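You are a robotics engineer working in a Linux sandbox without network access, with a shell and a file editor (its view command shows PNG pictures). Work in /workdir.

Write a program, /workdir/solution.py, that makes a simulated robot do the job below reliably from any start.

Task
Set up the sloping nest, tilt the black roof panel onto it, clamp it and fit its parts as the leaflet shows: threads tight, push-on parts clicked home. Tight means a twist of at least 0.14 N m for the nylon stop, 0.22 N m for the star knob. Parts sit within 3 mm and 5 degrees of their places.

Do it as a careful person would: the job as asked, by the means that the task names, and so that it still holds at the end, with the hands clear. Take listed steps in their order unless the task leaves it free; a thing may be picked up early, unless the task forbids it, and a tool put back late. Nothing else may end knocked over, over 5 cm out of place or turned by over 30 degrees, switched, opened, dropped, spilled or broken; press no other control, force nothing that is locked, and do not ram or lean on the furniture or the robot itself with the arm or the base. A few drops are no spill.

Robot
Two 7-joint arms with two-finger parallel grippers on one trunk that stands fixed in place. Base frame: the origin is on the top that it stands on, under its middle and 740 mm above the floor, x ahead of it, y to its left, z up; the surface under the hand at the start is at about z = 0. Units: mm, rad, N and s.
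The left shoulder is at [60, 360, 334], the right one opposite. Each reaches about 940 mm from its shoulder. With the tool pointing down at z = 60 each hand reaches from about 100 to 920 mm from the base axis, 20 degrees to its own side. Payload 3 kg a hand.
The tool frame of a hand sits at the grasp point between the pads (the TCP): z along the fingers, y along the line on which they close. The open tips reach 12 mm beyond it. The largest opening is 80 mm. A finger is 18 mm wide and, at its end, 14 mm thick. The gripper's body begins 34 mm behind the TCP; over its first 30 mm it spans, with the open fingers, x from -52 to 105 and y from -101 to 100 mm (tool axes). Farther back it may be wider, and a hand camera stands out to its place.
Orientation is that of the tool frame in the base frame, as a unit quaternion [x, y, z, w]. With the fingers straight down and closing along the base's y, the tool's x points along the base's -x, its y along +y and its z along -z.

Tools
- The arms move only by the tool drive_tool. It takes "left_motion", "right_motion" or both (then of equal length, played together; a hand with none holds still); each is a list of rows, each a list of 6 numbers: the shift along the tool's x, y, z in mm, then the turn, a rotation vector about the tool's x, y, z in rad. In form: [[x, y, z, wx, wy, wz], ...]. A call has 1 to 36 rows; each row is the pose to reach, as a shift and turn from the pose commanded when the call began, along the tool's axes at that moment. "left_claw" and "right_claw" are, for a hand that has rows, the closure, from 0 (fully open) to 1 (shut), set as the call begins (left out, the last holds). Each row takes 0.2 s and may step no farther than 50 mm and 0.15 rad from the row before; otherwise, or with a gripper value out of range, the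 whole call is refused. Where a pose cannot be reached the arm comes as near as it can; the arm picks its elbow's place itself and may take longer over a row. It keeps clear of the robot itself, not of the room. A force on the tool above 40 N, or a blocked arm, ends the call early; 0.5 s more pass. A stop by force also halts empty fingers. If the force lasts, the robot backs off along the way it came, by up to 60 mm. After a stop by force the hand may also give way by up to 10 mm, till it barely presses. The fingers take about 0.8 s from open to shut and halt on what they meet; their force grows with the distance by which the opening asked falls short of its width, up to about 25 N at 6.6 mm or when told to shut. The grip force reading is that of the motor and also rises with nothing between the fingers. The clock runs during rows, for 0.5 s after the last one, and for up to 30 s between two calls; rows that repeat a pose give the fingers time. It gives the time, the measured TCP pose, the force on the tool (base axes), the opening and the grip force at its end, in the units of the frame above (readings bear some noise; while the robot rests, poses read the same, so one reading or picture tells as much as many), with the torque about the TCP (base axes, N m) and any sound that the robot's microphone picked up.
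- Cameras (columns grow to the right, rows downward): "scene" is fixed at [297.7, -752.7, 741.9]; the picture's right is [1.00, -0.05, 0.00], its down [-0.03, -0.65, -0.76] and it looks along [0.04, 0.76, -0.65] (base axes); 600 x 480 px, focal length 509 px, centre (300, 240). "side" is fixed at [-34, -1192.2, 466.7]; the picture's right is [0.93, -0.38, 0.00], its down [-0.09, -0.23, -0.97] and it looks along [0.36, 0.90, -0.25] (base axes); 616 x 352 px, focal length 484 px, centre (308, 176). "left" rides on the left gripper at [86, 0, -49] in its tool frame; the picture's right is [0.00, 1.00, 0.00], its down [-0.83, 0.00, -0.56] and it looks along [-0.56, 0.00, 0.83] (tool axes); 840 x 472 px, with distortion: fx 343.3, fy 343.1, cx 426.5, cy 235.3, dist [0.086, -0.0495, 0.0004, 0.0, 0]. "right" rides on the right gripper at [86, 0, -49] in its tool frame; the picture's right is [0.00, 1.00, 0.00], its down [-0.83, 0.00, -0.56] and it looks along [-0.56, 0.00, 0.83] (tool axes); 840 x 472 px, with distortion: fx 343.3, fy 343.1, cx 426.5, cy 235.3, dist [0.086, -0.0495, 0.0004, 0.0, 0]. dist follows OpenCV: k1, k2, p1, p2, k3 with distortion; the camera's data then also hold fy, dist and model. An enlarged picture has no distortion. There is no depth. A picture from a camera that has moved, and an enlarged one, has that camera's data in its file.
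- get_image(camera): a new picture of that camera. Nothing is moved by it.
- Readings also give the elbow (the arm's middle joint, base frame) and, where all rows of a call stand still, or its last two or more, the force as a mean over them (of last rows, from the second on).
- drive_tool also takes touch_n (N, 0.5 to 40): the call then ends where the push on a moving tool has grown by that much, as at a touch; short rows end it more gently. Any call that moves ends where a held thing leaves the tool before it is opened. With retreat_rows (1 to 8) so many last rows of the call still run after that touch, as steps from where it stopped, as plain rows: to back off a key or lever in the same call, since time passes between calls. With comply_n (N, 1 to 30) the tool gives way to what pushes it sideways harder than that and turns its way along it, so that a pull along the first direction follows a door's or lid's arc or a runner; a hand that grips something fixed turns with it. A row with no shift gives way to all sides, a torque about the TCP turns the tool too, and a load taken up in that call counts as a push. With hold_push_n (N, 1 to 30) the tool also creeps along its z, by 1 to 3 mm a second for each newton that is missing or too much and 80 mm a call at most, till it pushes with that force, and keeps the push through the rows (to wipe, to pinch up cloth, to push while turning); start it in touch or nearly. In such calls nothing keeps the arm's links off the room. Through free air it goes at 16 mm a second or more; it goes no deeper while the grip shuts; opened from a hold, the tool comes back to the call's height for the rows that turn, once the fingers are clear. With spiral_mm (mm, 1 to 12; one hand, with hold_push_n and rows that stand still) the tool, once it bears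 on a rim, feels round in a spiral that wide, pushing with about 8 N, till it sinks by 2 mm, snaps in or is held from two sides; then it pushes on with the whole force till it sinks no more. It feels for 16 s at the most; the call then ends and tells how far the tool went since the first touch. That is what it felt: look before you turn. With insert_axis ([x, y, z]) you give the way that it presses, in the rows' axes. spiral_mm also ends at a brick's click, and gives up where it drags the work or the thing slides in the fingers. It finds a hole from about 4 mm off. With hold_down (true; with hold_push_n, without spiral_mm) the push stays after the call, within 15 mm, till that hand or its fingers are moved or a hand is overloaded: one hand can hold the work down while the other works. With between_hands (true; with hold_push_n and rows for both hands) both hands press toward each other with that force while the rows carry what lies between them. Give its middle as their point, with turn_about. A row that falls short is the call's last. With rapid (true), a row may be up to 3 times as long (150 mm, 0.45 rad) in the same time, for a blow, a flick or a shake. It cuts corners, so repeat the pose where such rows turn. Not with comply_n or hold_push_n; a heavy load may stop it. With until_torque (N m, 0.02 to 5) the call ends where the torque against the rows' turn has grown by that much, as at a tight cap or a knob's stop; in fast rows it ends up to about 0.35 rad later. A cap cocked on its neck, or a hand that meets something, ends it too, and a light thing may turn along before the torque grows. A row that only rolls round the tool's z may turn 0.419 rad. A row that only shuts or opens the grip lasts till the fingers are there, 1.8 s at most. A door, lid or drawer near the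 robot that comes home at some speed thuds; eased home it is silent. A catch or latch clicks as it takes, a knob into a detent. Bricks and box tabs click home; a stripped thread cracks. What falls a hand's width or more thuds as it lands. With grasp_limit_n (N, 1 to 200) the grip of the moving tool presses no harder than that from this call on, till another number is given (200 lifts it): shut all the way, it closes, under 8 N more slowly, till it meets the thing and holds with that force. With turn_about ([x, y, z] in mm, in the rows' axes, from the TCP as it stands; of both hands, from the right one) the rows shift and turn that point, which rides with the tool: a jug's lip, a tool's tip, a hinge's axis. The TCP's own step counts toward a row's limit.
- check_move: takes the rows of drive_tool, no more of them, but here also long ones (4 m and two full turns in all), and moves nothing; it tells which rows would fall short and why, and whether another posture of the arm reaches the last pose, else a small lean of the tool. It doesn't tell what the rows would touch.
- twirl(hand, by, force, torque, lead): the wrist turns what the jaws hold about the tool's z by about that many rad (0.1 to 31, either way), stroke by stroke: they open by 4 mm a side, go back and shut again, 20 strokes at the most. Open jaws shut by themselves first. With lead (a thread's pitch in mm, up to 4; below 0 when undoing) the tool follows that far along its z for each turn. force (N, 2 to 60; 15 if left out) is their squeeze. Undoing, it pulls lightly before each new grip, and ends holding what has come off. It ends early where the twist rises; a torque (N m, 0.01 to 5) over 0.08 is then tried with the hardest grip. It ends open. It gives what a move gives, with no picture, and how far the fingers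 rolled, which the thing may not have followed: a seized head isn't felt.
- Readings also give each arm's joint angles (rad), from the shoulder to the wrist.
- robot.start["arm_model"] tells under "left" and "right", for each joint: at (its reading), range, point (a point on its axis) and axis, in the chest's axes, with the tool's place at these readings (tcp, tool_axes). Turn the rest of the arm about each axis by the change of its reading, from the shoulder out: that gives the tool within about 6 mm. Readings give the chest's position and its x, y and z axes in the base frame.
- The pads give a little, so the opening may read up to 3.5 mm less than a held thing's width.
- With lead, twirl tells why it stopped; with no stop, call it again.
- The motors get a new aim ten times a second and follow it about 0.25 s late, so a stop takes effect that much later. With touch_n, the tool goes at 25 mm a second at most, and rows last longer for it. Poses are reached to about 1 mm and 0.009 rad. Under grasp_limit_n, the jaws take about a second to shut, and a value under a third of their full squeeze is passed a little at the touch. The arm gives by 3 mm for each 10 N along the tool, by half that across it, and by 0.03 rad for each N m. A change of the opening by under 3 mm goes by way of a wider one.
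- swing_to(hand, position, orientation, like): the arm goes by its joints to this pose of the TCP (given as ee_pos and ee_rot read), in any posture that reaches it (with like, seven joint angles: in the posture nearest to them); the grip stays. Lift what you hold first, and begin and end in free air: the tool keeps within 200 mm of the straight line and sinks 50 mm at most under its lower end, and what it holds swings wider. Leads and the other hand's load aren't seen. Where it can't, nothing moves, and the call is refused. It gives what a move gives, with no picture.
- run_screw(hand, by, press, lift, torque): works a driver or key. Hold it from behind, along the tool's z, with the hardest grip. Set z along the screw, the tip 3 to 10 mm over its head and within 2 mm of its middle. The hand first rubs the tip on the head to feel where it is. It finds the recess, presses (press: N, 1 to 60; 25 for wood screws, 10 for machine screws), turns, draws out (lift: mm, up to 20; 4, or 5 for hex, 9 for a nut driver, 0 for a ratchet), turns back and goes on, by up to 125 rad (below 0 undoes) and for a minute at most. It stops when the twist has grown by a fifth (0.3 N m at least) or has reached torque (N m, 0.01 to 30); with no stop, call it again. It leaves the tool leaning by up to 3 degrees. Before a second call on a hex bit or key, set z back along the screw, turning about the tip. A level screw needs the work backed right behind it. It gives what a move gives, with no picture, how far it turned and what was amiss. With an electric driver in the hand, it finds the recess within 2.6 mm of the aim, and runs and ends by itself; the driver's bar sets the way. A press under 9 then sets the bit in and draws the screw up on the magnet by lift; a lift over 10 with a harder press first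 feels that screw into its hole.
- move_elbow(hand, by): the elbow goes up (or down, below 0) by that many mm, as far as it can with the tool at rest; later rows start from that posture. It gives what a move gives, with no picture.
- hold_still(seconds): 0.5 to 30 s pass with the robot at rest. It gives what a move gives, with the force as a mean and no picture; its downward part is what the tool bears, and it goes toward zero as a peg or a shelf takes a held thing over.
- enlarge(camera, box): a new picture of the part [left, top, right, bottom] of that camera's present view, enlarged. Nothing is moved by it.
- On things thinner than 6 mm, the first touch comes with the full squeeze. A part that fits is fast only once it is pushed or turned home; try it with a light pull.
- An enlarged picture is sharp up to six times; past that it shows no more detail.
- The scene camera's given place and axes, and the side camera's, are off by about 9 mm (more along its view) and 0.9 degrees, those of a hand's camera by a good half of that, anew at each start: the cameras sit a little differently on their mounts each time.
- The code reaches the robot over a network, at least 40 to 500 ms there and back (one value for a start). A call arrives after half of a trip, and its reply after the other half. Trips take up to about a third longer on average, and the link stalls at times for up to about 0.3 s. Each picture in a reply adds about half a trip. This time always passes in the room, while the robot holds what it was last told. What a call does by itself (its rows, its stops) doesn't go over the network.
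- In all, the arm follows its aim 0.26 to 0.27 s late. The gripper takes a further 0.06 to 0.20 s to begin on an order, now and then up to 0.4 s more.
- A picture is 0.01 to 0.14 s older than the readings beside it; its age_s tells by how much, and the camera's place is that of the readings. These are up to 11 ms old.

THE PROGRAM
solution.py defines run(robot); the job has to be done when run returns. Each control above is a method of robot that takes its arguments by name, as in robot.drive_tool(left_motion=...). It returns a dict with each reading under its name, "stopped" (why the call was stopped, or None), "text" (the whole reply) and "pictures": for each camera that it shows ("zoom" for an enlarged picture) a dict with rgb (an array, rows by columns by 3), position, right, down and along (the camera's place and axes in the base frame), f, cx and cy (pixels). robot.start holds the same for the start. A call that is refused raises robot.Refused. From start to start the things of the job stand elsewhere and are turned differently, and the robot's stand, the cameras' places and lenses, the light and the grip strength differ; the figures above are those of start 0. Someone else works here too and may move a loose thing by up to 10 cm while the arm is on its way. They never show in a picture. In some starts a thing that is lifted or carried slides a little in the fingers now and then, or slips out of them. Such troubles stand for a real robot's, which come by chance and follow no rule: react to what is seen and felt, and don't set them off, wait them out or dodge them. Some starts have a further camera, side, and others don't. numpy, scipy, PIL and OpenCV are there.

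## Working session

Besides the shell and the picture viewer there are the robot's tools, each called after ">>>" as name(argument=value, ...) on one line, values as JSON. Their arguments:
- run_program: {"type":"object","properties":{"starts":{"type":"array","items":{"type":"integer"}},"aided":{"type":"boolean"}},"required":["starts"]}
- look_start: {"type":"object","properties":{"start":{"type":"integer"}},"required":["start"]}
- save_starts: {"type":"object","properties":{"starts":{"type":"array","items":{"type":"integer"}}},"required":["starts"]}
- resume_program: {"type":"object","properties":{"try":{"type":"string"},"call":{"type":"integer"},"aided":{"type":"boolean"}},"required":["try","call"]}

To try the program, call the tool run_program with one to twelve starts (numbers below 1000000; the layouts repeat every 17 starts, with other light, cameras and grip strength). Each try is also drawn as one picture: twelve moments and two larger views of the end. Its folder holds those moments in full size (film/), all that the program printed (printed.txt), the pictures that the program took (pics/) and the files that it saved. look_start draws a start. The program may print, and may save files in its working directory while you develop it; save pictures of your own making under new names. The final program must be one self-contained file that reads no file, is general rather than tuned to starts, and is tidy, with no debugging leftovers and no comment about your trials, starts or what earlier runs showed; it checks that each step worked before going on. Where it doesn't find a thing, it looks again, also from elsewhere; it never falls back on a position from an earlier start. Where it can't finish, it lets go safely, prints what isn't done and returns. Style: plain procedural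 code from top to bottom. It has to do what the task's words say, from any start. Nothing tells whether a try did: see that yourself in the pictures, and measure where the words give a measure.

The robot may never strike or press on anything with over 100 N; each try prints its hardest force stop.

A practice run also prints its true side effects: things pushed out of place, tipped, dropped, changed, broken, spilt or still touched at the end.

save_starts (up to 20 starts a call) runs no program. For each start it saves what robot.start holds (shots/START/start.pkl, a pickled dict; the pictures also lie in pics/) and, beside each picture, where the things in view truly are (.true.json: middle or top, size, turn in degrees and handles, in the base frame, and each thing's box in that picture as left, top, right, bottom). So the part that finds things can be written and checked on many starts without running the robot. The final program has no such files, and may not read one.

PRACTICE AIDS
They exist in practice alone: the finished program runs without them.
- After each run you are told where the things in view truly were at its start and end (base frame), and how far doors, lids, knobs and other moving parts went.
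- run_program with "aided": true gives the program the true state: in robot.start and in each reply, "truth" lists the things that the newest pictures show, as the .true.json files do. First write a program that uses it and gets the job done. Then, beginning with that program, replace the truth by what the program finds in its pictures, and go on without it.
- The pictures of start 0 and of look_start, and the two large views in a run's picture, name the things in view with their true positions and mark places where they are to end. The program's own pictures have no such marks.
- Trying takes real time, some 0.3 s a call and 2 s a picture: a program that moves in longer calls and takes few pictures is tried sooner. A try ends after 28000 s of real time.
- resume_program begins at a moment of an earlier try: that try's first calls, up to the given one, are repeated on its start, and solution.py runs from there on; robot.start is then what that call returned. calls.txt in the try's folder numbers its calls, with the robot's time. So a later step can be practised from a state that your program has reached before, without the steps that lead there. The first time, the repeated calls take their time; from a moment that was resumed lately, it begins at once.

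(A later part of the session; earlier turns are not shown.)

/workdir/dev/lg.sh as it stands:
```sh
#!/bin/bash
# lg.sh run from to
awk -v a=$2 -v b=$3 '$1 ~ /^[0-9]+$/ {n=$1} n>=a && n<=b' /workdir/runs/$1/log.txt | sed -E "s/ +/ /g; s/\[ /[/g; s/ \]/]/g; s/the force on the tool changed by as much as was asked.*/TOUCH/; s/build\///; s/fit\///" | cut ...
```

>>> run_program(starts=[120,121,122,125,127,130,132,134,135])

```text
start 120: the program ran to its end; ended at 1775 s after 735 calls; force stops 0; side effects: none; picture: runs/021_start120/film.png
truly, at the start (base frame, mm): black roof panel middle [345.0, 555.0, 46.0], turned 0.0 degrees; clamp bar middle [203.0, -20.0, 7.0], turned -121.0 degrees; rail slider middle [296.0, -157.0, 18.0], turned -80.0 degrees; clamp bar middle [138.0, -40.0, 7.0], turned -99.0 degrees; rail slider middle [351.0, -264.0, 18.0], turned -94.0 degrees; rest pad middle [211.0, 398.0, 11.0], turned -74.0 degrees; rest pad middle [220.0, 305.0, 11.0], turned -91.0 degrees; rest pad middle [220.0, 224.0, 11.0], turned -84.0 degrees; rest pad middle [154.0, 152.0, 11.0], turned -89.0 degrees; nylon stop middle [217.0, 86.0, 26.0], turned -113.0 degrees; nylon stop middle [118.0, 103.0, 26.0], turned -104.0 degrees; star knob middle [269.0, -56.0, 15.0], turned -74.0 degrees; rail buffer middle [318.0, -24.0, 17.0], turned -95.0 degrees; drain spout middle [456.0, -17.0, 17.0], turned -93.0 degrees; star knob middle [231.0, -134.0, 15.0], turned -80.0 degrees; rail buffer middle [320.0, -119.0, 17.0], turned -65.0 degrees
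truly, at the end (base frame, mm): black roof panel middle [360.0, 201.0, 145.0], turned -90.0 degrees; clamp bar middle [358.0, 376.0, 148.0], turned 89.0 degrees; rail slider middle [315.0, 312.0, 135.0], turned -90.0 degrees; clamp bar middle [358.0, 25.0, 148.0], turned -89.0 degrees; rail slider middle [315.0, 91.0, 135.0], turned 90.0 degrees; rest pad middle [319.0, 90.0, 97.0], turned 38.0 degrees; rest pad middle [319.0, 310.0, 97.0], turned -67.0 degrees; rest pad middle [423.0, 310.0, 157.0], turned -80.0 degrees; rest pad middle [423.0, 90.0, 157.0], turned -105.0 degrees; nylon stop middle [262.0, 270.0, 81.0], turned 9.0 degrees; nylon stop middle [262.0, 130.0, 81.0], turned -55.0 degrees; star knob middle [348.0, 376.0, 167.0], turned -108.0 degrees; rail buffer middle [290.0, 91.0, 119.0], turned -77.0 degrees; drain spout middle [292.0, 135.0, 120.0], turned 41.0 degrees; star knob middle [348.0, 24.0, 167.0], turned -109.0 degrees; rail buffer middle [290.0, 311.0, 119.0], turned -178.0 degrees
pick failed rail buffer
pick failed rail buffer
The module is built.

start 121: the program ran to its end; ended at 1545 s after 558 calls; force stops 0; side effects: none; picture: runs/021_start121/film.png
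truly, at the start (base frame, mm): black roof panel middle [395.0, 405.0, 46.0], turned 0.0 degrees; clamp bar middle [187.0, -177.0, 7.0], turned -100.0 degrees; rail slider middle [376.0, -323.0, 18.0], turned -103.0 degrees; clamp bar middle [191.0, -254.0, 7.0], turned -82.0 degrees; rail slider middle [298.0, -379.0, 18.0], turned -101.0 degrees; rest pad middle [295.0, 88.0, 11.0], turned -78.0 degrees; rest pad middle [267.0, 242.0, 11.0], turned -66.0 degrees; rest pad middle [210.0, 144.0, 11.0], turned -81.0 degrees; rest pad middle [259.0, 37.0, 11.0], turned -71.0 degrees; nylon stop middle [254.0, -36.0, 26.0], turned -57.0 degrees; nylon stop middle [197.0, -43.0, 26.0], turned -80.0 degrees; star knob middle [220.0, -98.0, 15.0], turned -68.0 degrees; rail buffer middle [302.0, -144.0, 17.0], turned -92.0 degrees; drain spout middle [477.0, -174.0, 17.0], turned -64.0 degrees; star knob middle [301.0, -248.0, 15.0], turned -69.0 degrees; rail buffer middle [389.0, -278.0, 17.0], turned -125.0 degrees
truly, at the end (base frame, mm): black roof panel middle [410.0, 51.0, 145.0], turned -90.0 degrees; clamp bar middle [408.0, 226.0, 148.0], turned 90.0 degrees; rail slider middle [365.0, 161.0, 135.0], turned 90.0 degrees; clamp bar middle [408.0, -125.0, 148.0], turned -90.0 degrees; rail slider middle [365.0, -60.0, 135.0], turned 90.0 degrees; rest pad middle [369.0, 160.0, 97.0], turned -80.0 degrees; rest pad middle [473.0, -60.0, 157.0], turned -4.0 degrees; rest pad middle [473.0, 160.0, 157.0], turned -52.0 degrees; rest pad middle [369.0, -60.0, 97.0], turned 57.0 degrees; nylon stop middle [312.0, 120.0, 81.0], turned -24.0 degrees; nylon stop middle [312.0, -20.0, 81.0], turned -80.0 degrees; star knob middle [398.0, 226.0, 167.0], turned -107.0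 degrees; rail buffer middle [340.0, -59.0, 119.0], turned -3.0 degrees; drain spout middle [342.0, -15.0, 120.0], turned 88.0 degrees; star knob middle [398.0, -126.0, 167.0], turned -108.0 degrees; rail buffer middle [340.0, 161.0, 119.0], turned 101.0 degrees
The module is built.

start 122: the program ran to its end; ended at 1816 s after 688 calls; force stops 0; side effects: none; picture: runs/021_start122/film.png
truly, at the start (base frame, mm): black roof panel middle [395.0, 505.0, 46.0], turned 0.0 degrees; clamp bar middle [295.0, -50.0, 7.0], turned -106.0 degrees; rail slider middle [412.0, -251.0, 18.0], turned -99.0 degrees; clamp bar middle [236.0, -78.0, 7.0], turned -84.0 degrees; rail slider middle [237.0, -172.0, 18.0], turned -77.0 degrees; rest pad middle [174.0, 294.0, 11.0], turned -124.0 degrees; rest pad middle [269.0, 257.0, 11.0], turned -123.0 degrees; rest pad middle [301.0, 198.0, 11.0], turned -60.0 degrees; rest pad middle [298.0, 137.0, 11.0], turned -89.0 degrees; nylon stop middle [184.0, 170.0, 26.0], turned -114.0 degrees; nylon stop middle [196.0, 35.0, 26.0], turned -124.0 degrees; star knob middle [309.0, -121.0, 15.0], turned -101.0 degrees; rail buffer middle [383.0, -90.0, 17.0], turned -63.0 degrees; drain spout middle [528.0, -85.0, 17.0], turned -126.0 degrees; star knob middle [298.0, -183.0, 15.0], turned -106.0 degrees; rail buffer middle [403.0, -180.0, 17.0], turned -57.0 degrees
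truly, at the end (base frame, mm): black roof panel middle [410.0, 151.0, 145.0], turned -90.0 degrees; clamp bar middle [408.0, -25.0, 148.0], turned -89.0 degrees; rail slider middle [365.0, 261.0, 135.0], turned 90.0 degrees; clamp bar middle [408.0, 326.0, 148.0], turned 90.0 degrees; rail slider middle [365.0, 40.0, 135.0], turned -90.0 degrees; rest pad middle [369.0, 260.0, 97.0], turned -92.0 degrees; rest pad middle [473.0, 260.0, 157.0], turned -119.0 degrees; rest pad middle [369.0, 40.0, 97.0], turned -73.0 degrees; rest pad middle [473.0, 40.0, 157.0], turned -141.0 degrees; nylon stop middle [312.0, 220.0, 81.0], turned -119.0 degrees; nylon stop middle [312.0, 80.0, 81.0], turned -35.0 degrees; star knob middle [398.0, 326.0, 167.0], turned -113.0 degrees; rail buffer middle [340.0, 41.0, 119.0], turned 120.0 degrees; drain spout middle [342.0, 85.0, 120.0], turned 47.0 degrees; star knob middle [398.0, -26.0, 167.0], turned -107.0 degrees; rail buffer middle [340.0, 261.0, 119.0], turned -60.0 degrees
pick failed rest pad
panel again False
not fastened rail slider True True
pick failed rail slider
Not confirmed at the last look: a rail slider.
The module is built.

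start 125: the program ran to its end; ended at 1588 s after 597 calls; force stops 1, the hardest at 40 N; side effects: none; picture: runs/021_start125/film.png
truly, at the start (base frame, mm): black roof panel middle [395.0, 505.0, 46.0], turned 0.0 degrees; clamp bar middle [203.0, -51.0, 7.0], turned -92.0 degrees; rail slider middle [251.0, -193.0, 18.0], turned -77.0 degrees; clamp bar middle [248.0, -110.0, 7.0], turned -95.0 degrees; rail slider middle [337.0, -320.0, 18.0], turned -100.0 degrees; rest pad middle [285.0, 325.0, 11.0], turned -120.0 degrees; rest pad middle [223.0, 274.0, 11.0], turned -80.0 degrees; rest pad middle [197.0, 208.0, 11.0], turned -113.0 degrees; rest pad middle [226.0, 121.0, 11.0], turned -123.0 degrees; nylon stop middle [376.0, -66.0, 26.0], turned -93.0 degrees; nylon stop middle [293.0, 75.0, 26.0], turned -92.0 degrees; star knob middle [290.0, -28.0, 15.0], turned -108.0 degrees; rail buffer middle [405.0, -104.0, 17.0], turned -105.0 degrees; drain spout middle [400.0, -151.0, 17.0], turned -121.0 degrees; star knob middle [334.0, -178.0, 15.0], turned -70.0 degrees; rail buffer middle [329.0, -128.0, 17.0], turned -60.0 degrees
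truly, at the end (base frame, mm): black roof panel middle [410.0, 151.0, 145.0], turned -90.0 degrees; clamp bar middle [408.0, 326.0, 148.0], turned 90.0 degrees; rail slider middle [365.0, 41.0, 135.0], turned -90.0 degrees; clamp bar middle [408.0, -25.0, 148.0], turned -90.0 degrees; rail slider middle [365.0, 261.0, 135.0], turned 90.0 degrees; rest pad middle [369.0, 40.0, 97.0], turned -32.0 degrees; rest pad middle [369.0, 260.0, 97.0], turned -77.0 degrees; rest pad middle [473.0, 40.0, 157.0], turned -96.0 degrees; rest pad middle [473.0, 260.0, 157.0], turned -101.0 degrees; nylon stop middle [312.0, 80.0, 81.0], turned 38.0 degrees; nylon stop middle [312.0, 220.0, 81.0], turned -81.0 degrees; star knob middle [398.0, -26.0, 167.0], turned -108.0 degrees; rail buffer middle [340.0, 41.0, 119.0], turned -105.0 degrees; drain spout middle [342.0, 85.0, 120.0], turned -99.0 degrees; star knob middle [398.0, 326.0, 167.0], turned -107.0 degrees; rail buffer middle [340.0, 261.0, 119.0], turned -51.0 degrees
pick failed nylon stop
The module is built.

start 127: the program ran to its end; ended at 1570 s after 616 calls; force stops 0; side effects: none; picture: runs/021_start127/film.png
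truly, at the start (base frame, mm): black roof panel middle [395.0, 505.0, 46.0], turned 0.0 degrees; clamp bar middle [270.0, -103.0, 7.0], turned -115.0 degrees; rail slider middle [351.0, -227.0, 18.0], turned -99.0 degrees; clamp bar middle [220.0, -236.0, 7.0], turned -107.0 degrees; rail slider middle [437.0, -320.0, 18.0], turned -108.0 degrees; rest pad middle [156.0, 244.0, 11.0], turned -124.0 degrees; rest pad middle [289.0, 346.0, 11.0], turned -72.0 degrees; rest pad middle [303.0, 115.0, 11.0], turned -80.0 degrees; rest pad middle [192.0, 182.0, 11.0], turned -85.0 degrees; nylon stop middle [199.0, 129.0, 26.0], turned -82.0 degrees; nylon stop middle [282.0, -30.0, 26.0], turned -78.0 degrees; star knob middle [204.0, -31.0, 15.0], turned -81.0 degrees; rail buffer middle [396.0, -112.0, 17.0], turned -127.0 degrees; drain spout middle [455.0, -103.0, 17.0], turned -108.0 degrees; star knob middle [281.0, -208.0, 15.0], turned -101.0 degrees; rail buffer middle [497.0, -106.0, 17.0], turned -110.0 degrees
truly, at the end (base frame, mm): black roof panel middle [410.0, 151.0, 145.0], turned -90.0 degrees; clamp bar middle [408.0, 326.0, 148.0], turned 90.0 degrees; rail slider middle [365.0, 42.0, 135.0], turned 90.0 degrees; clamp bar middle [408.0, -25.0, 148.0], turned -90.0 degrees; rail slider middle [365.0, 262.0, 135.0], turned -90.0 degrees; rest pad middle [473.0, 40.0, 157.0], turned -90.0 degrees; rest pad middle [369.0, 260.0, 97.0], turned -28.0 degrees; rest pad middle [369.0, 40.0, 97.0], turned -68.0 degrees; rest pad middle [473.0, 260.0, 157.0], turned -100.0 degrees; nylon stop middle [312.0, 220.0, 81.0], turned -78.0 degrees; nylon stop middle [312.0, 80.0, 81.0], turned 44.0 degrees; star knob middle [398.0, 326.0, 167.0], turned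 -108.0 degrees; rail buffer middle [340.0, 261.0, 119.0], turned -120.0 degrees; drain spout middle [342.0, 85.0, 120.0], turned 35.0 degrees; star knob middle [398.0, -26.0, 167.0], turned -140.0 degrees; rail buffer middle [340.0, 41.0, 119.0], turned 80.0 degrees
pick failed rest pad
The module is built.

start 130: the program ran to its end; ended at 1756 s after 596 calls; force stops 0; side effects: none; picture: runs/021_start130/film.png
truly, at the start (base frame, mm): black roof panel middle [395.0, 405.0, 46.0], turned 0.0 degrees; clamp bar middle [211.0, -212.0, 7.0], turned -71.0 degrees; rail slider middle [427.0, -308.0, 18.0], turned -92.0 degrees; clamp bar middle [251.0, -325.0, 7.0], turned -112.0 degrees; rail slider middle [377.0, -372.0, 18.0], turned -79.0 degrees; rest pad middle [213.0, 193.0, 11.0], turned -93.0 degrees; rest pad middle [301.0, 138.0, 11.0], turned -87.0 degrees; rest pad middle [284.0, 71.0, 11.0], turned -128.0 degrees; rest pad middle [293.0, -45.0, 11.0], turned -61.0 degrees; nylon stop middle [346.0, -168.0, 26.0], turned -89.0 degrees; nylon stop middle [164.0, -72.0, 26.0], turned -102.0 degrees; star knob middle [289.0, -217.0, 15.0], turned -85.0 degrees; rail buffer middle [290.0, -167.0, 17.0], turned -110.0 degrees; drain spout middle [337.0, -210.0, 17.0], turned -104.0 degrees; star knob middle [308.0, -322.0, 15.0], turned -104.0 degrees; rail buffer middle [381.0, -224.0, 17.0], turned -92.0 degrees
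truly, at the end (base frame, mm): black roof panel middle [410.0, 51.0, 145.0], turned -90.0 degrees; clamp bar middle [408.0, 225.0, 148.0], turned 90.0 degrees; rail slider middle [365.0, 162.0, 135.0], turned 90.0 degrees; clamp bar middle [408.0, -125.0, 148.0], turned -90.0 degrees; rail slider middle [366.0, -59.0, 135.0], turned 90.0 degrees; rest pad middle [473.0, 160.0, 157.0], turned -31.0 degrees; rest pad middle [369.0, -60.0, 97.0], turned -155.0 degrees; rest pad middle [473.0, -60.0, 157.0], turned -54.0 degrees; rest pad middle [369.0, 160.0, 97.0], turned -38.0 degrees; nylon stop middle [312.0, -20.0, 81.0], turned -86.0 degrees; nylon stop middle [312.0, 120.0, 81.0], turned -90.0 degrees; star knob middle [398.0, -126.0, 167.0], turned -168.0 degrees; rail buffer middle [340.0, -58.0, 119.0], turned 128.0 degrees; drain spout middle [342.0, -14.0, 120.0], turned 54.0 degrees; star knob middle [398.0, 226.0, 167.0], turned 12.0 degrees; rail buffer middle [340.0, 162.0, 119.0], turned -119.0 degrees
The module is built.

start 132: the program ran to its end; ended at 1614 s after 624 calls; force stops 0; side effects: none; picture: runs/021_start132/film.png
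truly, at the start (base frame, mm): black roof panel middle [395.0, 455.0, 46.0], turned 0.0 degrees; clamp bar middle [293.0, -59.0, 7.0], turned -75.0 degrees; rail slider middle [435.0, -326.0, 18.0], turned -85.0 degrees; clamp bar middle [152.0, -206.0, 7.0], turned -55.0 degrees; rail slider middle [416.0, -399.0, 18.0], turned -83.0 degrees; rest pad middle [259.0, 308.0, 11.0], turned -121.0 degrees; rest pad middle [288.0, 223.0, 11.0], turned -71.0 degrees; rest pad middle [290.0, 117.0, 11.0], turned -106.0 degrees; rest pad middle [220.0, 84.0, 11.0], turned -89.0 degrees; nylon stop middle [262.0, 14.0, 26.0], turned -63.0 degrees; nylon stop middle [144.0, 37.0, 26.0], turned -95.0 degrees; star knob middle [221.0, -137.0, 15.0], turned -83.0 degrees; rail buffer middle [277.0, -143.0, 17.0], turned -111.0 degrees; drain spout middle [384.0, -199.0, 17.0], turned -103.0 degrees; star knob middle [269.0, -218.0, 15.0], turned -115.0 degrees; rail buffer middle [317.0, -121.0, 17.0], turned -113.0 degrees
truly, at the end (base frame, mm): black roof panel middle [410.0, 101.0, 145.0], turned -90.0 degrees; clamp bar middle [408.0, -74.0, 148.0], turned -90.0 degrees; rail slider middle [365.0, 212.0, 135.0], turned 90.0 degrees; clamp bar middle [408.0, 276.0, 148.0], turned 90.0 degrees; rail slider middle [365.0, -8.0, 135.0], turned 90.0 degrees; rest pad middle [473.0, -10.0, 157.0], turned -126.0 degrees; rest pad middle [369.0, 210.0, 97.0], turned -46.0 degrees; rest pad middle [369.0, -10.0, 97.0], turned -33.0 degrees; rest pad middle [473.0, 210.0, 157.0], turned -72.0 degrees; nylon stop middle [312.0, 170.0, 81.0], turned -45.0 degrees; nylon stop middle [312.0, 30.0, 81.0], turned -117.0 degrees; star knob middle [398.0, 276.0, 167.0], turned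 9.0 degrees; rail buffer middle [339.0, 211.0, 120.0], turned 108.0 degrees; drain spout middle [342.0, 36.0, 120.0], turned -70.0 degrees; star knob middle [398.0, -76.0, 167.0], turned -171.0 degrees; rail buffer middle [340.0, -8.0, 119.0], turned -98.0 degrees
not fastened nylon stop True True
The module is built.

start 134: the program ran to its end; ended at 1737 s after 617 calls; force stops 0; side effects: none; picture: runs/021_start134/film.png
truly, at the start (base frame, mm): black roof panel middle [395.0, 455.0, 46.0], turned 0.0 degrees; clamp bar middle [234.0, -130.0, 7.0], turned -72.0 degrees; rail slider middle [436.0, -272.0, 18.0], turned -55.0 degrees; clamp bar middle [201.0, -259.0, 7.0], turned -87.0 degrees; rail slider middle [373.0, -353.0, 18.0], turned -71.0 degrees; rest pad middle [191.0, 245.0, 11.0], turned -78.0 degrees; rest pad middle [252.0, 278.0, 11.0], turned -122.0 degrees; rest pad middle [266.0, 142.0, 11.0], turned -111.0 degrees; rest pad middle [236.0, 83.0, 11.0], turned -83.0 degrees; nylon stop middle [258.0, -1.0, 26.0], turned -79.0 degrees; nylon stop middle [179.0, 71.0, 26.0], turned -104.0 degrees; star knob middle [297.0, -154.0, 15.0], turned -88.0 degrees; rail buffer middle [408.0, -151.0, 17.0], turned -67.0 degrees; drain spout middle [344.0, -132.0, 17.0], turned -117.0 degrees; star knob middle [296.0, -227.0, 15.0], turned -110.0 degrees; rail buffer middle [481.0, -146.0, 17.0], turned -109.0 degrees
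truly, at the end (base frame, mm): black roof panel middle [410.0, 101.0, 145.0], turned -90.0 degrees; clamp bar middle [408.0, -75.0, 148.0], turned -90.0 degrees; rail slider middle [365.0, 212.0, 135.0], turned 90.0 degrees; clamp bar middle [408.0, 276.0, 148.0], turned 90.0 degrees; rail slider middle [366.0, -8.0, 135.0], turned -90.0 degrees; rest pad middle [369.0, 210.0, 97.0], turned -41.0 degrees; rest pad middle [473.0, -10.0, 157.0], turned -53.0 degrees; rest pad middle [369.0, -10.0, 97.0], turned -40.0 degrees; rest pad middle [473.0, 210.0, 157.0], turned -65.0 degrees; nylon stop middle [312.0, 30.0, 81.0], turned -113.0 degrees; nylon stop middle [312.0, 170.0, 81.0], turned -98.0 degrees; star knob middle [398.0, 276.0, 167.0], turned -106.0 degrees; rail buffer middle [340.0, 211.0, 119.0], turned -75.0 degrees; drain spout middle [342.0, 35.0, 120.0], turned 35.0 degrees; star knob middle [398.0, -76.0, 167.0], turned -167.0 degrees; rail buffer middle [340.0, -9.0, 119.0], turned -112.0 degrees
pick failed rest pad
The module is built.

start 135: the program ran to its end; ended at 1505 s after 566 calls; force stops 0; side effects: none; picture: runs/021_start135/film.png
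truly, at the start (base frame, mm): black roof panel middle [395.0, 405.0, 46.0], turned 0.0 degrees; clamp bar middle [265.0, -193.0, 7.0], turned -127.0 degrees; rail slider middle [308.0, -300.0, 18.0], turned -80.0 degrees; clamp bar middle [241.0, -282.0, 7.0], turned -80.0 degrees; rail slider middle [365.0, -393.0, 18.0], turned -78.0 degrees; rest pad middle [291.0, 171.0, 11.0], turned -78.0 degrees; rest pad middle [235.0, 164.0, 11.0], turned -60.0 degrees; rest pad middle [299.0, 97.0, 11.0], turned -92.0 degrees; rest pad middle [226.0, 12.0, 11.0], turned -69.0 degrees; nylon stop middle [260.0, -64.0, 26.0], turned -61.0 degrees; nylon stop middle [190.0, -112.0, 26.0], turned -122.0 degrees; star knob middle [268.0, -121.0, 15.0], turned -125.0 degrees; rail buffer middle [378.0, -184.0, 17.0], turned -80.0 degrees; drain spout middle [376.0, -221.0, 17.0], turned -73.0 degrees; star knob middle [330.0, -217.0, 15.0], turned -95.0 degrees; rail buffer middle [392.0, -259.0, 17.0], turned -95.0 degrees
truly, at the end (base frame, mm): black roof panel middle [410.0, 51.0, 145.0], turned -90.0 degrees; clamp bar middle [408.0, 226.0, 148.0], turned 90.0 degrees; rail slider middle [366.0, -59.0, 135.0], turned -90.0 degrees; clamp bar middle [408.0, -125.0, 148.0], turned -89.0 degrees; rail slider middle [365.0, 161.0, 135.0], turned -90.0 degrees; rest pad middle [369.0, 160.0, 97.0], turned -3.0 degrees; rest pad middle [473.0, 160.0, 157.0], turned 22.0 degrees; rest pad middle [369.0, -60.0, 97.0], turned -173.0 degrees; rest pad middle [473.0, -60.0, 157.0], turned -46.0 degrees; nylon stop middle [312.0, -20.0, 81.0], turned -86.0 degrees; nylon stop middle [312.0, 120.0, 81.0], turned -145.0 degrees; star knob middle [398.0, -126.0, 167.0], turned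 -108.0 degrees; rail buffer middle [340.0, -59.0, 119.0], turned 103.0 degrees; drain spout middle [342.0, -15.0, 120.0], turned 62.0 degrees; star knob middle [398.0, 226.0, 167.0], turned -107.0 degrees; rail buffer middle [340.0, 161.0, 119.0], turned 82.0 degrees
The module is built.
```

```bash
cd /workdir; python dev/ev.py '021*' | grep -v NOTRAVEL | cut -c1-260
```

```text
== 021_start120
123 a pad [221,305,0,0,0,-2] r c4.0: relay
163 a pad [211,399,0,0,0,2] r c8.3: relay
387 d knob [270,-55,0,0,0,16] r c4.9: slid [1.3,-1.8,-4.4,-0.0,0.0,0.0]; spiral
491 d buffer [319,-23,0,0,0,3] r c5.4: 498 build/fit/pick/drive the force on the tool changed b
509 d buffer [319,-23,0,0,0,16] l c6.2: 518 build/fit/pick/drive the force on the tool changed b
632 a spout [457,-16,0,0,0,13] r c6.8: relay
== 021_start121
188 d stop [197,-43,0,0,0,10] l c3.3: slid [-0.4,0.9,-0.2,9.3,5.3,0.4]
== 021_start122
122 d pad [174,295,0,0,0,11] r c4.8: gone
216 d stop [196,35,0,0,0,1] r c2.9: 253 anel/carry_panel/drive the held thing left the tool; t
314 a bar [294,-51,0,0,0,164] r c4.4: relay
483 d slider [411,-251,0,0,0,81] r c4.0: slid [-0.2,-2.4,-4.6,0.0,-0.0,-0.0]; spiral; slid [-0.0,44.7,10.4,48.4,-0.0,0.0]; relay
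514 d slider [180,-40,0,0,0,0] r c4.2: gone
== 021_start125
188 d stop [376,-66,0,0,0,0] r c5.2: 198 build/fit/pick/drive the force on the tool changed b
== 021_start127
146 d pad [303,116,0,0,0,8] r c6.8: 151 build/fit/pick/drive the force on the tool changed b
418 d buffer [497,-105,0,0,0,6] r c4.6: spiral; spiral
== 021_start130
== 021_start132
186 d stop [143,38,0,0,0,4] r c3.3: slid [-0.1,0.9,-27.9,0.0,0.0,-0.0]; relay
260 a bar [153,-206,0,0,0,-145] l c4.0: relay
303 a bar [292,-59,0,0,0,-164] l c5.5: relay
475 d slider [435,-325,0,0,0,95] r c3.9: slid [-0.4,1.7,-5.9,0.0,0.0,0.0]; spiral
== 021_start134
94 d pad [192,244,0,0,0,10] r c3.5: gone
292 a bar [234,-131,0,0,0,-162] l c2.7: relay
== 021_start135
```

```bash
cd /workdir && for d in runs/021*; do echo -n "${d#runs/021_} "; grep -A1 -E "'torque': 0.3" $d/log.txt | grep -v '^--' | sed -E "s/ +/ /g; s/\[ /[/g; s/ \]/]/g" | awk '/torque.: 0.3/ {h=$4; match($0,/rolled: [-0-9.]+/); r=substr($0,RSTART+8,RLENGTH-8); s=($0 ~ /passed its limit/)?"F":(($0 ~ /rose/)?"T":""); printf "%s:%.1f%s",h,r,s} /h twirl/ {gsub(/[<\]\[]/,""); printf "@%s ",$5} END {print ""}'; done 2>&1 | cut -c1-400; grep -h "passed its limit" runs/021*/log.txt | cut -c1-250
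```

```text
start120 r:12.6@5.1 r:12.6@3.1 r:12.6@0.2 r:0.2T@0.2 r:0.0T@0.9 l:12.6@6. l:12.6@2.8 l:12.6@0.4 l:0.2T@0.1 l:0.0T@0.9 
start121 r:12.6@5. r:12.6@2.8 r:12.6@-0.6 r:0.2T@1.6 r:0.0T@1.2 l:12.6@6. l:12.6@3.5 l:12.6@0.9 l:0.2T@0.9 l:0.0T@0.7 
start122 r:12.6@6.1 r:12.6@2.6 r:12.6@-0.5 r:0.2T@0.4 r:0.1T@0.2 l:12.6@5.7 l:12.6@3.4 l:12.6@-0.1 l:0.2T@0.4 l:0.0T@0.1 
start125 r:12.6@5.9 r:12.6@4.1 r:12.6@0.7 r:0.2T@0.5 r:0.0T@0. l:12.6@5.7 l:12.6@3.3 l:12.6@1.5 l:0.2T@1.3 l:0.0T@1. 
start127 r:12.6@5.3 r:12.6@2.6 r:12.6@0.7 r:0.2T@0.9 r:0.0T@0.9 l:12.6@6.3 l:12.6@3.7 l:12.6@0.9 l:0.7T@1.8 l:0.0T@1.1 
start130 r:12.6@5.8 r:12.6@3.3 r:12.6@1.3 r:0.2T@0.9 r:0.0T@0.6 l:12.6@6.1 l:12.6@2.8 l:12.6@0.9 l:0.2T@0.6 l:0.0T@0.6 
start132 r:12.6@5.4 r:12.6@2.1 r:12.6@0.9 r:0.2T@0.5 r:0.0T@0.1 l:12.6@5.9 l:12.6@3.3 l:12.6@0.9 l:0.2T@0.3 l:0.0T@0. 
start134 r:12.6@4.7 r:12.6@3.3 r:12.6@-0.5 r:0.2T@0.7 r:0.0T@0.6 l:12.6@4.7 l:12.6@3.5 l:12.6@1. l:0.2T@0.6 l:0.0T@0.5 
start135 r:12.6@7.4 r:12.6@2.9 r:12.6@-0.1 r:0.2T@0.5 r:0.0T@0. l:12.6@5. l:12.6@3.3 l:12.6@0.4 l:0.2T@1.2 l:0.0T@1. 
220 482.1 carry/travel/swing/swing_once r  [383.2 -73.2 133.6] F [-1.3 -2.  -0.5] M [-0.03  0.    0.01] w 23.0 24.0 ['stopped (right hand): the force on the tool passed its limit at 40 N (the readings are from after the stop); t']
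```

View /workdir/runs/021_start122/film.png

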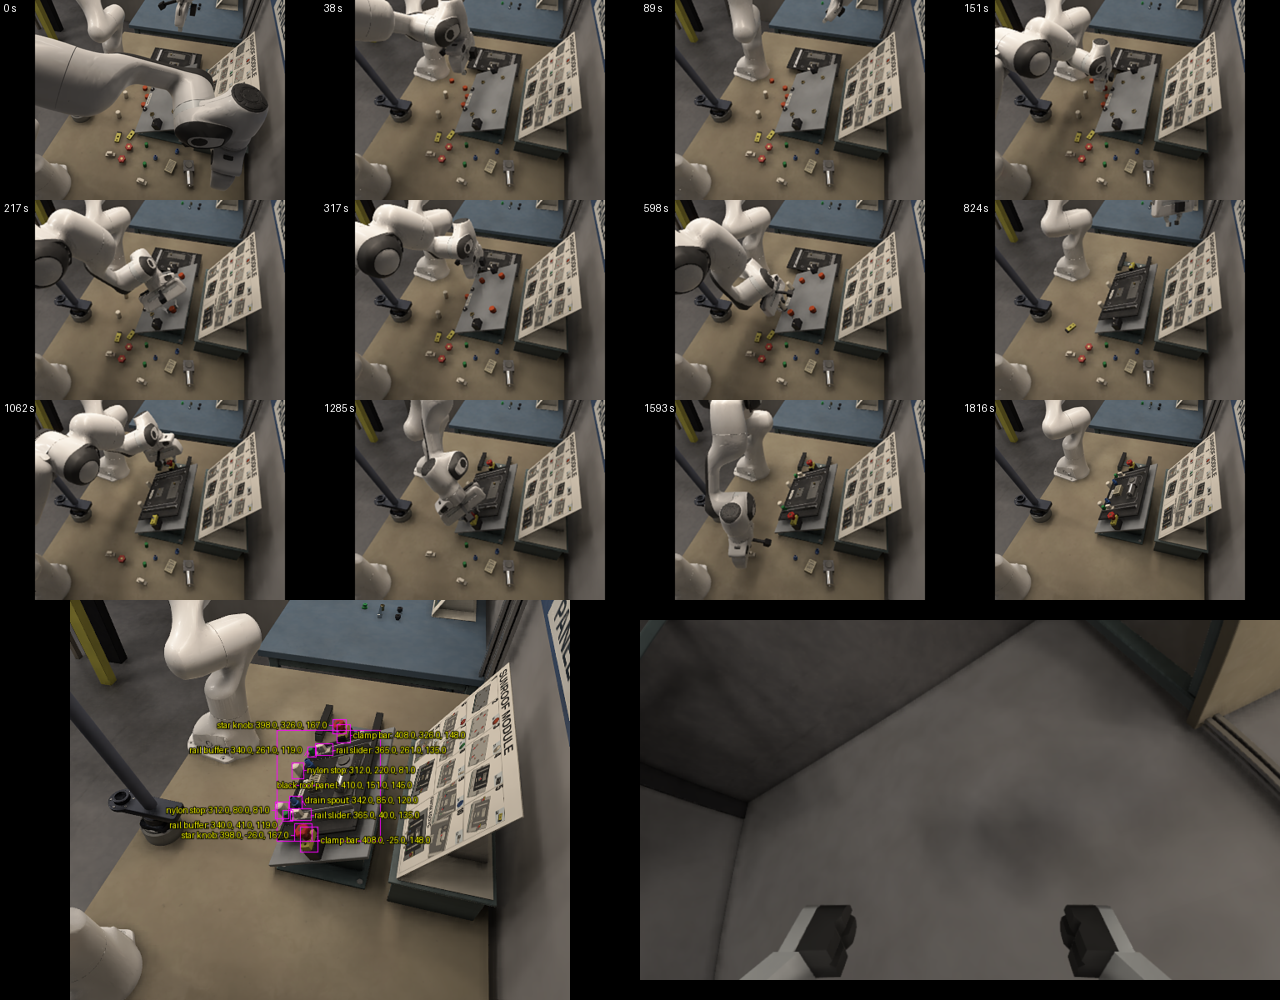

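```bash
cd /workdir && dev/lg.sh 021_start125 187 228 230 | grep -v make_room; cat dev/t14.py
```

```text
187 PIC 34 fit
 seen nylon stop 0 > 0.94 []
 = plan_direct {{nylon stop <[375.5 -65.9 0.1] [0. -0. 0.]>} right cost 5.2 grasp <[0. 0. 29.] [-180. 30. -90.]> q[0.77 0.15 -0.03 2.63 1.59 0.38 -2.35]} 7.7s
189 414.7 pick/set_fingers/stay r {'right_claw': 0.57} [296.2 219. 135.9] F [-0.1 1. 0.4] M [0. 0.01 -0.02] w 33.9 0.1 
190 417.4 pick/travel/swing/swing_once r [546.5 68.6 415.3] F [-0.3 0.3 0.6] M [0. -0.01 0.05] w 33.9 0.0 
191 420.8 pick/travel/swing/swing_once r [540.3 -100.3 202.3] F [0.5 -0.8 -0.] M [0.02 -0.01 -0.02] w 33.9 0.1 
192 423.4 pick/travel/swing/swing_once r [434.6 -282.8 55.8] F [0. 1.2 -0.3] M [-0. 0. -0.01] w 33.9 0.0 
193 425.8 pick/travel/swing/swing_once r [375.9 -81.5 94.2] F [0.1 1.2 0.8] M [-0. -0.02 0.01] w 33.9 0.0 
195 PIC 35 pick
 confirm nylon stop 0.66 0.67
 = confirm <[375.9 -64.5 0.1] [0. 0. 0.]> 0.1s
196 428.2 pick/reach/drive r [375.6 -79.3 95.3] F [0.2 -0.2 0.8] M [0. -0.02 0.02] w 33.9 0.0 
197 430.6 pick/drive r {'touch_n': 6} [376. -69.9 58.7] F [-0.1 -0.1 0.6] M [0. 0. 0.01] w 33.9 0.2 
198 433.0 pick/drive r {'touch_n': 6} [375.9 -65.7 31.9] F [0.3 0.5 -0.3] M [0.09 -0.06 -0.03] w 33.9 0.0 ['stopped in row 7 (right hand): TOUCH
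199 435.2 pick/drive r [375.7 -78.8 95.1] F [0.7 -0.6 -0.8] M [0.01 -0.01 -0.01] w 33.9 0.0 
200 437.9 look/travel/swing/swing_once r [375.6 -269. 49.] F [-0. -0.3 -0.5] M [-0. 0.04 0.01] w 33.9 0.1 
201 441.2 look/travel/swing/swing_once r [384.9 -145.2 119.3] F [-0.1 -0. -1.1] M [0.02 0.01 -0.03] w 33.9 0.2 
202 443.7 look/travel/swing/swing_once r [376.3 -119.9 194.] F [-0.3 0.2 -0.2] M [0.04 -0. -0.02] w 33.9 0.0 
203 445.7 look/travel/swing/swing_once r [365.5 -17.9 301.2] F [-0.9 0.3 0.4] M [-0.04 -0.03 0.01] w 33.9 0.0 
204 447.1 look_down/look/set_fingers/stay r {'right_claw': 0.0} [365.6 -18.1 301.1] F [-0.6 -0.2 -0.2] M [-0.02 0.01 0.01] w 79.9 0.2 
205 PIC 36 survey/look_down/look
206 449.6 look/travel/swing/swing_once r [376. -109.2 300.3] F [0.4 0.2 0.4] M [-0.02 -0. 0.03] w 79.9 0.1 
207 451.3 look/travel/swing/swing_once r [376.7 -108.4 149.8] F [0.5 0.6 -0.9] M [0.02 0.03 0.01] w 79.9 0.0 
208 452.2 look_down/look/set_fingers/stay r {'right_claw': 0.0} [376.2 -108. 150.] F [-0.2 -0.6 -0.5] M [-0.03 0.01 -0.03] w 79.9 0.1 
209 PIC 37 survey/look_down/look
 = discover None 5.9s
 = plan_direct {{nylon stop <[375.9 -66.2 0.1] [0. -0. 9.8]>} right cost 4.9 grasp <[0. 0. 29.] [180. -30. 90.]> q[0.69 0.15 0. 2.62 1.39 0.46 0.79]} 8.5s
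210 468.4 pick/set_fingers/stay r {'right_claw': 0.58} [376.2 -108. 150.] F [0.6 -0. 0.6] M [-0.02 0.02 0.03] w 34.7 0.1 
211 469.8 pick/travel/swing/swing_once r [378.3 -80.8 95.2] F [0.5 0.7 -0.9] M [-0. -0.01 0.01] w 34.7 0.1 
213 PIC 38 pick
 confirm nylon stop 0.65 0.62
 = confirm <[375.7 -66.7 0.1] [0. -0. 9.8]> 0.1s
214 472.8 pick/drive r {'touch_n': 6} [377.5 -73.6 58.6] F [-0.2 0.1 -0.1] M [-0. 0.01 0.02] w 34.7 0.0 
215 475.0 pick/drive r {'touch_n': 6} [375. -68.1 29.4] F [0.4 0.2 0.2] M [-0.04 -0.02 0.01] w 34.7 0.0 
216 475.9 pick/reach/drive r {'touch_n': 6} [376. -66.9 28.2] F [0.6 1. -0.4] M [-0.01 -0.01 -0.03] w 34.7 0.0 
217 476.9 pick/reach/drive r {'touch_n': 6} [375.7 -65.9 29.4] F [-0.4 0.3 -0.] M [0. 0.01 -0.01] w 34.7 0.0 
218 478.0 pick/set_fingers/stay r {'right_claw': 1.0} [375.7 -65.9 29.3] F [0.7 1.4 -0.5] M [0. 0.01 -0.03] w 23.0 23.8 
219 480.1 pick/drive r [378.3 -81.2 95.6] F [-0.5 -0.4 -1.2] M [-0.03 -0. 0.01] w 23.0 23.9 
220 482.1 carry/travel/swing/swing_once r [383.2 -73.2 133.6] F [-1.3 -2. -0.5] M [-0.03 0. 0.01] w 23.0 24.0 ['stopped (right hand): the force on the tool passed its limit at 40 N (the readings are from after the stop); t']
221 484.8 carry/travel/drive r {'touch_n': 10} [384.7 -81.7 181.1] F [0.4 0.4 0.4] M [-0.01 -0.01 0.03] w 23.0 24.0 
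222 486.3 carry/travel/swing/swing_once r [385.4 -81.6 300.2] F [0. -0.9 -0.7] M [0. -0.03 -0.02] w 23.0 23.3 
223 488.7 carry/travel/swing/swing_once r [299.9 80.2 127.] F [0.5 -0.8 -0.1] M [-0.01 0.01 -0.03] w 23.0 23.7 
225 PIC 39 fasten/in_hand
 in hand <[0.1 -0.6 0.4] [-0. -0. 0.]>
226 491.9 fasten/insert/reach/drive r {'touch_n': 6} [304.1 79.4 96.5] F [0. 0.4 -0.1] M [0.04 0.02 -0.] w 23.0 24.1 
227 492.9 fasten/insert/reach/drive r {'touch_n': 6} [303. 79.3 96.5] F [0.1 0. -0.1] M [-0.01 -0.01 0.] w 23.0 23.7 
228 495.2 fasten/insert/drive r {'touch_n': 4} [308.5 79.6 87.2] F [0.5 -0.3 0.1] M [0.04 0.02 0.04] w 23.0 24.3 ['stopped in row 8 (right hand): TOUCH
 h touch <[-0.4 0. 4.1] [0.1 0.3 0.]>
exec(open('/workdir/dev/off.py').read().split("if __name__")[0])
names=['tip','tip','f1','f1','f2','f2','body','wrist','nose','cw','cam','boom']
ims=[]
for a in sys.argv[1:]:
    run,call=a.split(':'); L=open(rundir(run)+'/log.txt').read().split('\n')
    i=next(i for i,l in enumerate(L) if l.startswith(call+' '))
    n=int(next(l for l in L[i::-1] if 'PIC' in l).split()[2]); p=pic(run,n,True)
    pos=[float(x) for x in re.search(r'\[(.*?)\] F',L[i]).group(1).split()]; w=float(L[i].split(' w ')[1].split()[0])
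    T=frame(p['tool'][:3,:3],pos); part=min(job['loose'],key=lambda q:norm(q['pose'][:3,3]-pos)); cloud,slabs=surroundings(part)
    g=box_gaps(finger_boxes(w)+HAND_BODY,moved(inv(T),cloud))
    print(a,'pic',n,show(T),'rel',(T[:3,3]-part['pose'][:3,3]).round(1),re.search(r'F \[.*?\] M \[.*?\]',L[i]).group(0))
    for k in np.argsort(g.min(1))[:3]:
        c=cloud[g[k].argmin()]; print('   ',names[k],g[k].min().round(1),'tool',moved(inv(T),c).round(),'nest',moved(inv(job['nest']),c).round(),'base',c.round())
    q,_=solve(p['hand'],[T],[joints(p['hand'])]); C,R=arm_balls(p['hand'],q); d=norm(C[0][:,None]-cloud,axis=2)-R[:,None]
    print('    arm ball',d.min(1).argmin(),d.min().round(),cloud[d.min(0).argmin()].round(),'own',box_gaps(finger_boxes(w),moved(inv(T)@part['pose'],KINDS[part['kind']]['shape']['cloud'])).min().round(1))
    ims.append(draw(p,[(KINDS[part['kind']]['shape'],part['pose'])],a))
montage(ims,2,0.7)
```

```bash
cd /workdir && dev/lg.sh 021_start122 489 545 200 | grep -v -E "make_room|swing"; grep "seen" runs/021_start122/log.txt | tail -14 | cut -c1-50 | tr '\n' ';'
```

```text
489 1419.7 pick/drive r {'touch_n': 6} [412.2 -250.9 62.3] F [0.3 -0. 0.1] M [0.02 -0. -0.03] w 26.4 0.1 
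490 1422.0 pick/drive r {'touch_n': 6} [409.1 -251. 30.9] F [-0. -0.2 -0.9] M [-0.04 0.03 -0.01] w 26.4 0.1 
491 1423.0 pick/reach/drive r {'touch_n': 6} [411.1 -250.7 31.1] F [0.4 0.4 -0.1] M [0.02 0.04 0.02] w 26.4 0.1 
492 1424.3 pick/set_fingers/stay r {'right_claw': 1.0} [411. -250.8 31.1] F [-0.5 -0.9 0.1] M [0. 0.01 0.03] w 11.6 19.7 
493 1426.6 pick/drive r [411.6 -250.6 102.9] F [-0.5 -0.1 0.7] M [0.03 0.02 -0.03] w 11.6 20.0 
497 PIC 70 fasten/in_hand
 in hand <[-0.2 -2.4 -4.6] [0. -0. -0.]>
498 1434.7 fasten/insert/reach/drive r {'touch_n': 6} [345.6 260.9 167.4] F [2.5 -0.4 -2.1] M [-0.04 0.08 -0.01] w 11.5 19.9 ['heard: pop']
499 1436.4 fasten/insert/drive r {'touch_n': 4} [348.6 260.3 163.5] F [1.8 0.3 1.4] M [-0.02 0.08 -0.01] w 11.5 20.1 ['heard: snap', 'stopped in row 5 (right hand): TOUCH
 h touch <[-0.1 -0.7 15.4] [0. 0.3 -0.2]>
500 1438.4 fasten/insert/stay r {'hold_push_n': 10} [353.1 260.7 154.3] F [-0.7 1.3 -9.4] M [-0.06 0.21 0.07] w 11.5 20.5 
 h push <[0.4 -0.2 5.2] [-0.2 0.1 -0.3]>
501 1455.5 fasten/insert/stay r {'hold_push_n': 18, 'spiral_mm': 4} [359.8 256.5 157.8] F [-3.7 -10.7 -8.] M [0.3 -0.03 0.] w 11.5 19.3 ['the right tool went since the first touch: [7.0, -3.9, 3.3]', 
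 h push <[-3.4 -7.1 4.8] [0.9 -0.4 0.3]>
502 1457.5 fasten/insert/stay r {'hold_push_n': 24} [360.4 257.6 157.4] F [-4. -5.1 -23.1] M [0.04 -0.03 0.02] w 11.5 19.5 
 h push <[-2.5 -7.5 4.2] [0.8 -0.1 0.2]>
503 1459.2 fasten/withdraw/drive r [358.4 253.9 163.5] F [0.3 -8.2 0.9] M [0.26 0.02 -0.01] w 11.8 20.3 
504 1461.0 fasten/withdraw/drive r [342.8 254.1 213.2] F [0.4 0.6 -0.5] M [-0.04 -0.01 -0.01] w 11.7 20.3 
505 PIC 71 fasten/in_hand
 in hand <[-0. 44.7 10.4] [48.4 -0. 0.]>
506 PIC 72 set_down/in_hand
 = plan_direct {{rail slider <[180. -40. 0.] [0. 0. 0.]>} right cost 4.2 grasp <[0. 0. 33.1] [-180. -15. -90.]> q[1.23 0.03 0.01 2.72 -0.14 0.65 -0.21]} 1.1s
510 1473.2 set_down/drive r {'touch_n': 4} [180.8 -53.6 70.3] F [-0.8 -1.7 -0.9] M [-0. -0.01 0.03] w 11.4 19.7 
511 1476.4 set_down/drive r {'touch_n': 3} [178.5 -54.8 43.3] F [0.6 0.2 0.1] M [0.01 0. 0.01] w 11.3 20.3 
512 1477.9 set_down/set_fingers/stay r {'right_claw': 0.61} [178.5 -55.3 43.3] F [-0.2 -0.2 -0.6] M [0.01 0.01 -0.03] w 31.7 0.1 
513 1479.8 set_down/drive r [181.6 -32.7 102.8] F [0.4 -0.8 -0.1] M [0.02 0.02 0.04] w 31.7 0.0 
 = plan_direct {{rail slider <[180. -40. 0.] [0. 0. 0.]>} right cost 4.2 grasp <[0. 0. 33.1] [-180. -15. -90.]> q[1.23 0.03 0.01 2.72 -0.14 0.65 -0.21]} 1.3s
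515 1484.3 pick/set_fingers/stay r {'right_claw': 0.67} [181.6 -32.8 102.4] F [-0.1 -0. -0.] M [0.01 0.02 -0.02] w 25.8 0.1 
519 PIC 73 pick
 confirm rail slider 0.15 0.13
 = confirm None 0.2s
521 1494.5 look_down/look/set_fingers/stay r {'right_claw': 0.0} [169.3 6.2 300.9] F [0.5 -0.2 -0.2] M [-0.01 0.01 0.] w 79.8 0.1 
522 PIC 74 survey/look_down/look
524 1497.7 look_down/look/set_fingers/stay r {'right_claw': 0.0} [223.6 -40.2 150.8] F [0.1 0.9 0.4] M [-0. 0.03 -0.01] w 79.8 0.1 
525 PIC 75 survey/look_down/look
 = discover None 12.0s
 = plan_direct {{rail slider <[187.9 -82.8 -0.] [-0. -0. 11.6]>} right cost 4.5 grasp <[0. 0. 33.1] [-180. -15. -90.]> q[1.18 -0.07 0.01 2.85 -0.26 0.59 -0.35]} 1.8s
526 1513.3 pick/set_fingers/stay r {'right_claw': 0.67} [223.6 -40.2 150.8] F [-0.4 -0.3 0.4] M [0.01 -0. 0.01] w 26.3 0.1 
529 PIC 76 pick
 confirm rail slider 0.62 0.3
 = confirm <[187.7 -82.8 -0.] [-0. -0. 11.4]> 0.2s
530 1518.9 pick/drive r {'touch_n': 6} [187.1 -79.5 63.9] F [0.3 -0.2 -0.5] M [-0.02 0.05 -0.01] w 26.3 0.1 
531 1521.1 pick/drive r {'touch_n': 6} [188.1 -82.8 33.1] F [0.7 0. -0.2] M [0.01 0.03 0.02] w 26.3 0.0 
532 1522.4 pick/set_fingers/stay r {'right_claw': 1.0} [188.1 -82.7 33.2] F [-1. -0.7 0.2] M [0. -0.02 0.] w 11.7 19.7 
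533 1524.6 pick/drive r [185.3 -75.4 102.4] F [-0.1 -0.5 1.] M [0. 0.02 0.02] w 11.7 20.6 
537 PIC 77 fasten/in_hand
 in hand <[0.1 -0. 0.2] [-0. -0. 0.]>
538 1532.8 fasten/insert/reach/drive r {'touch_n': 6} [349.4 259.1 165.4] F [-0.9 0.4 -0.1] M [-0. -0.01 0.02] w 11.7 20.2 
539 1533.9 fasten/insert/reach/drive r {'touch_n': 6} [348.6 260.2 166.7] F [0.3 -0.4 0.6] M [0. 0.01 0.] w 11.7 20.4 
540 1535.9 fasten/insert/drive r {'touch_n': 4} [352.3 262.5 162.2] F [1.2 0.2 -0.7] M [-0.04 -0.01 0.04] w 11.7 20.1 ['stopped in row 6 (right hand): TOUCH
 h touch <[-2.5 0.9 15.] [0.1 0.1 -0.1]>
541 1537.8 fasten/insert/stay r {'hold_push_n': 10} [357.5 260.2 154.3] F [-0.1 -4.8 -0.4] M [0.12 0.02 -0.01] w 11.7 20.0 
 h push <[-0. 1.5 5.6] [0.1 -0.2 0.1]>
542 1555.6 fasten/insert/stay r {'hold_push_n': 18, 'spiral_mm': 4} [365.1 259.6 152.1] F [1.2 6.2 -5.] M [-0.08 0.05 -0.08] w 11.8 20.0 ['the right tool went since the first touch: [5.4, -1.0, 3.1]']
 h push <[-0.6 7.1 -0.1] [0.3 1.9 -0.3]>
543 1557.2 fasten/withdraw/drive r [356.4 255.8 165.] F [1.1 -0.6 -0.1] M [0.01 -0.01 0.02] w 11.7 19.2 
544 1558.8 fasten/withdraw/drive r [348.7 260.5 209.8] F [0. 0.2 0.4] M [0.02 -0. 0.] w 11.7 20.2 
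545 PIC 78 fasten/in_hand
 in hand <[-0.2 0.2 0.3] [-0. -0. 0.]>
   seen nylon stop 0 > 0.73 ['heard: snap'];   seen nylon stop 0 > 0.86 ['heard: snap'];   seen clamp bar 0 > 0.72 ['heard: snap'];   seen clamp bar 0 > 0.69 ['heard: snap'];   seen star knob 0 > 0.78 ['heard: snap'];   seen star knob 0 > 0.73 ['heard: snap'];   seen rail buffer 0 > 0.65 ['heard: snap'];   seen rail buffer 0 > 0.69 ['heard: snap'];   seen rail slider 4 > 0.47 ['heard: snap'];   seen rail slider 0 > 0.57 ['heard: snap'];   seen drain spout 0 > 0.84 ['heard: snap'];   seen drain spout 0 > 0.82 ['heard: snap'];   seen motor 0 > 0.67 ['heard: snap'];   seen control box 0 > 0.79 ['heard: snap'];
```

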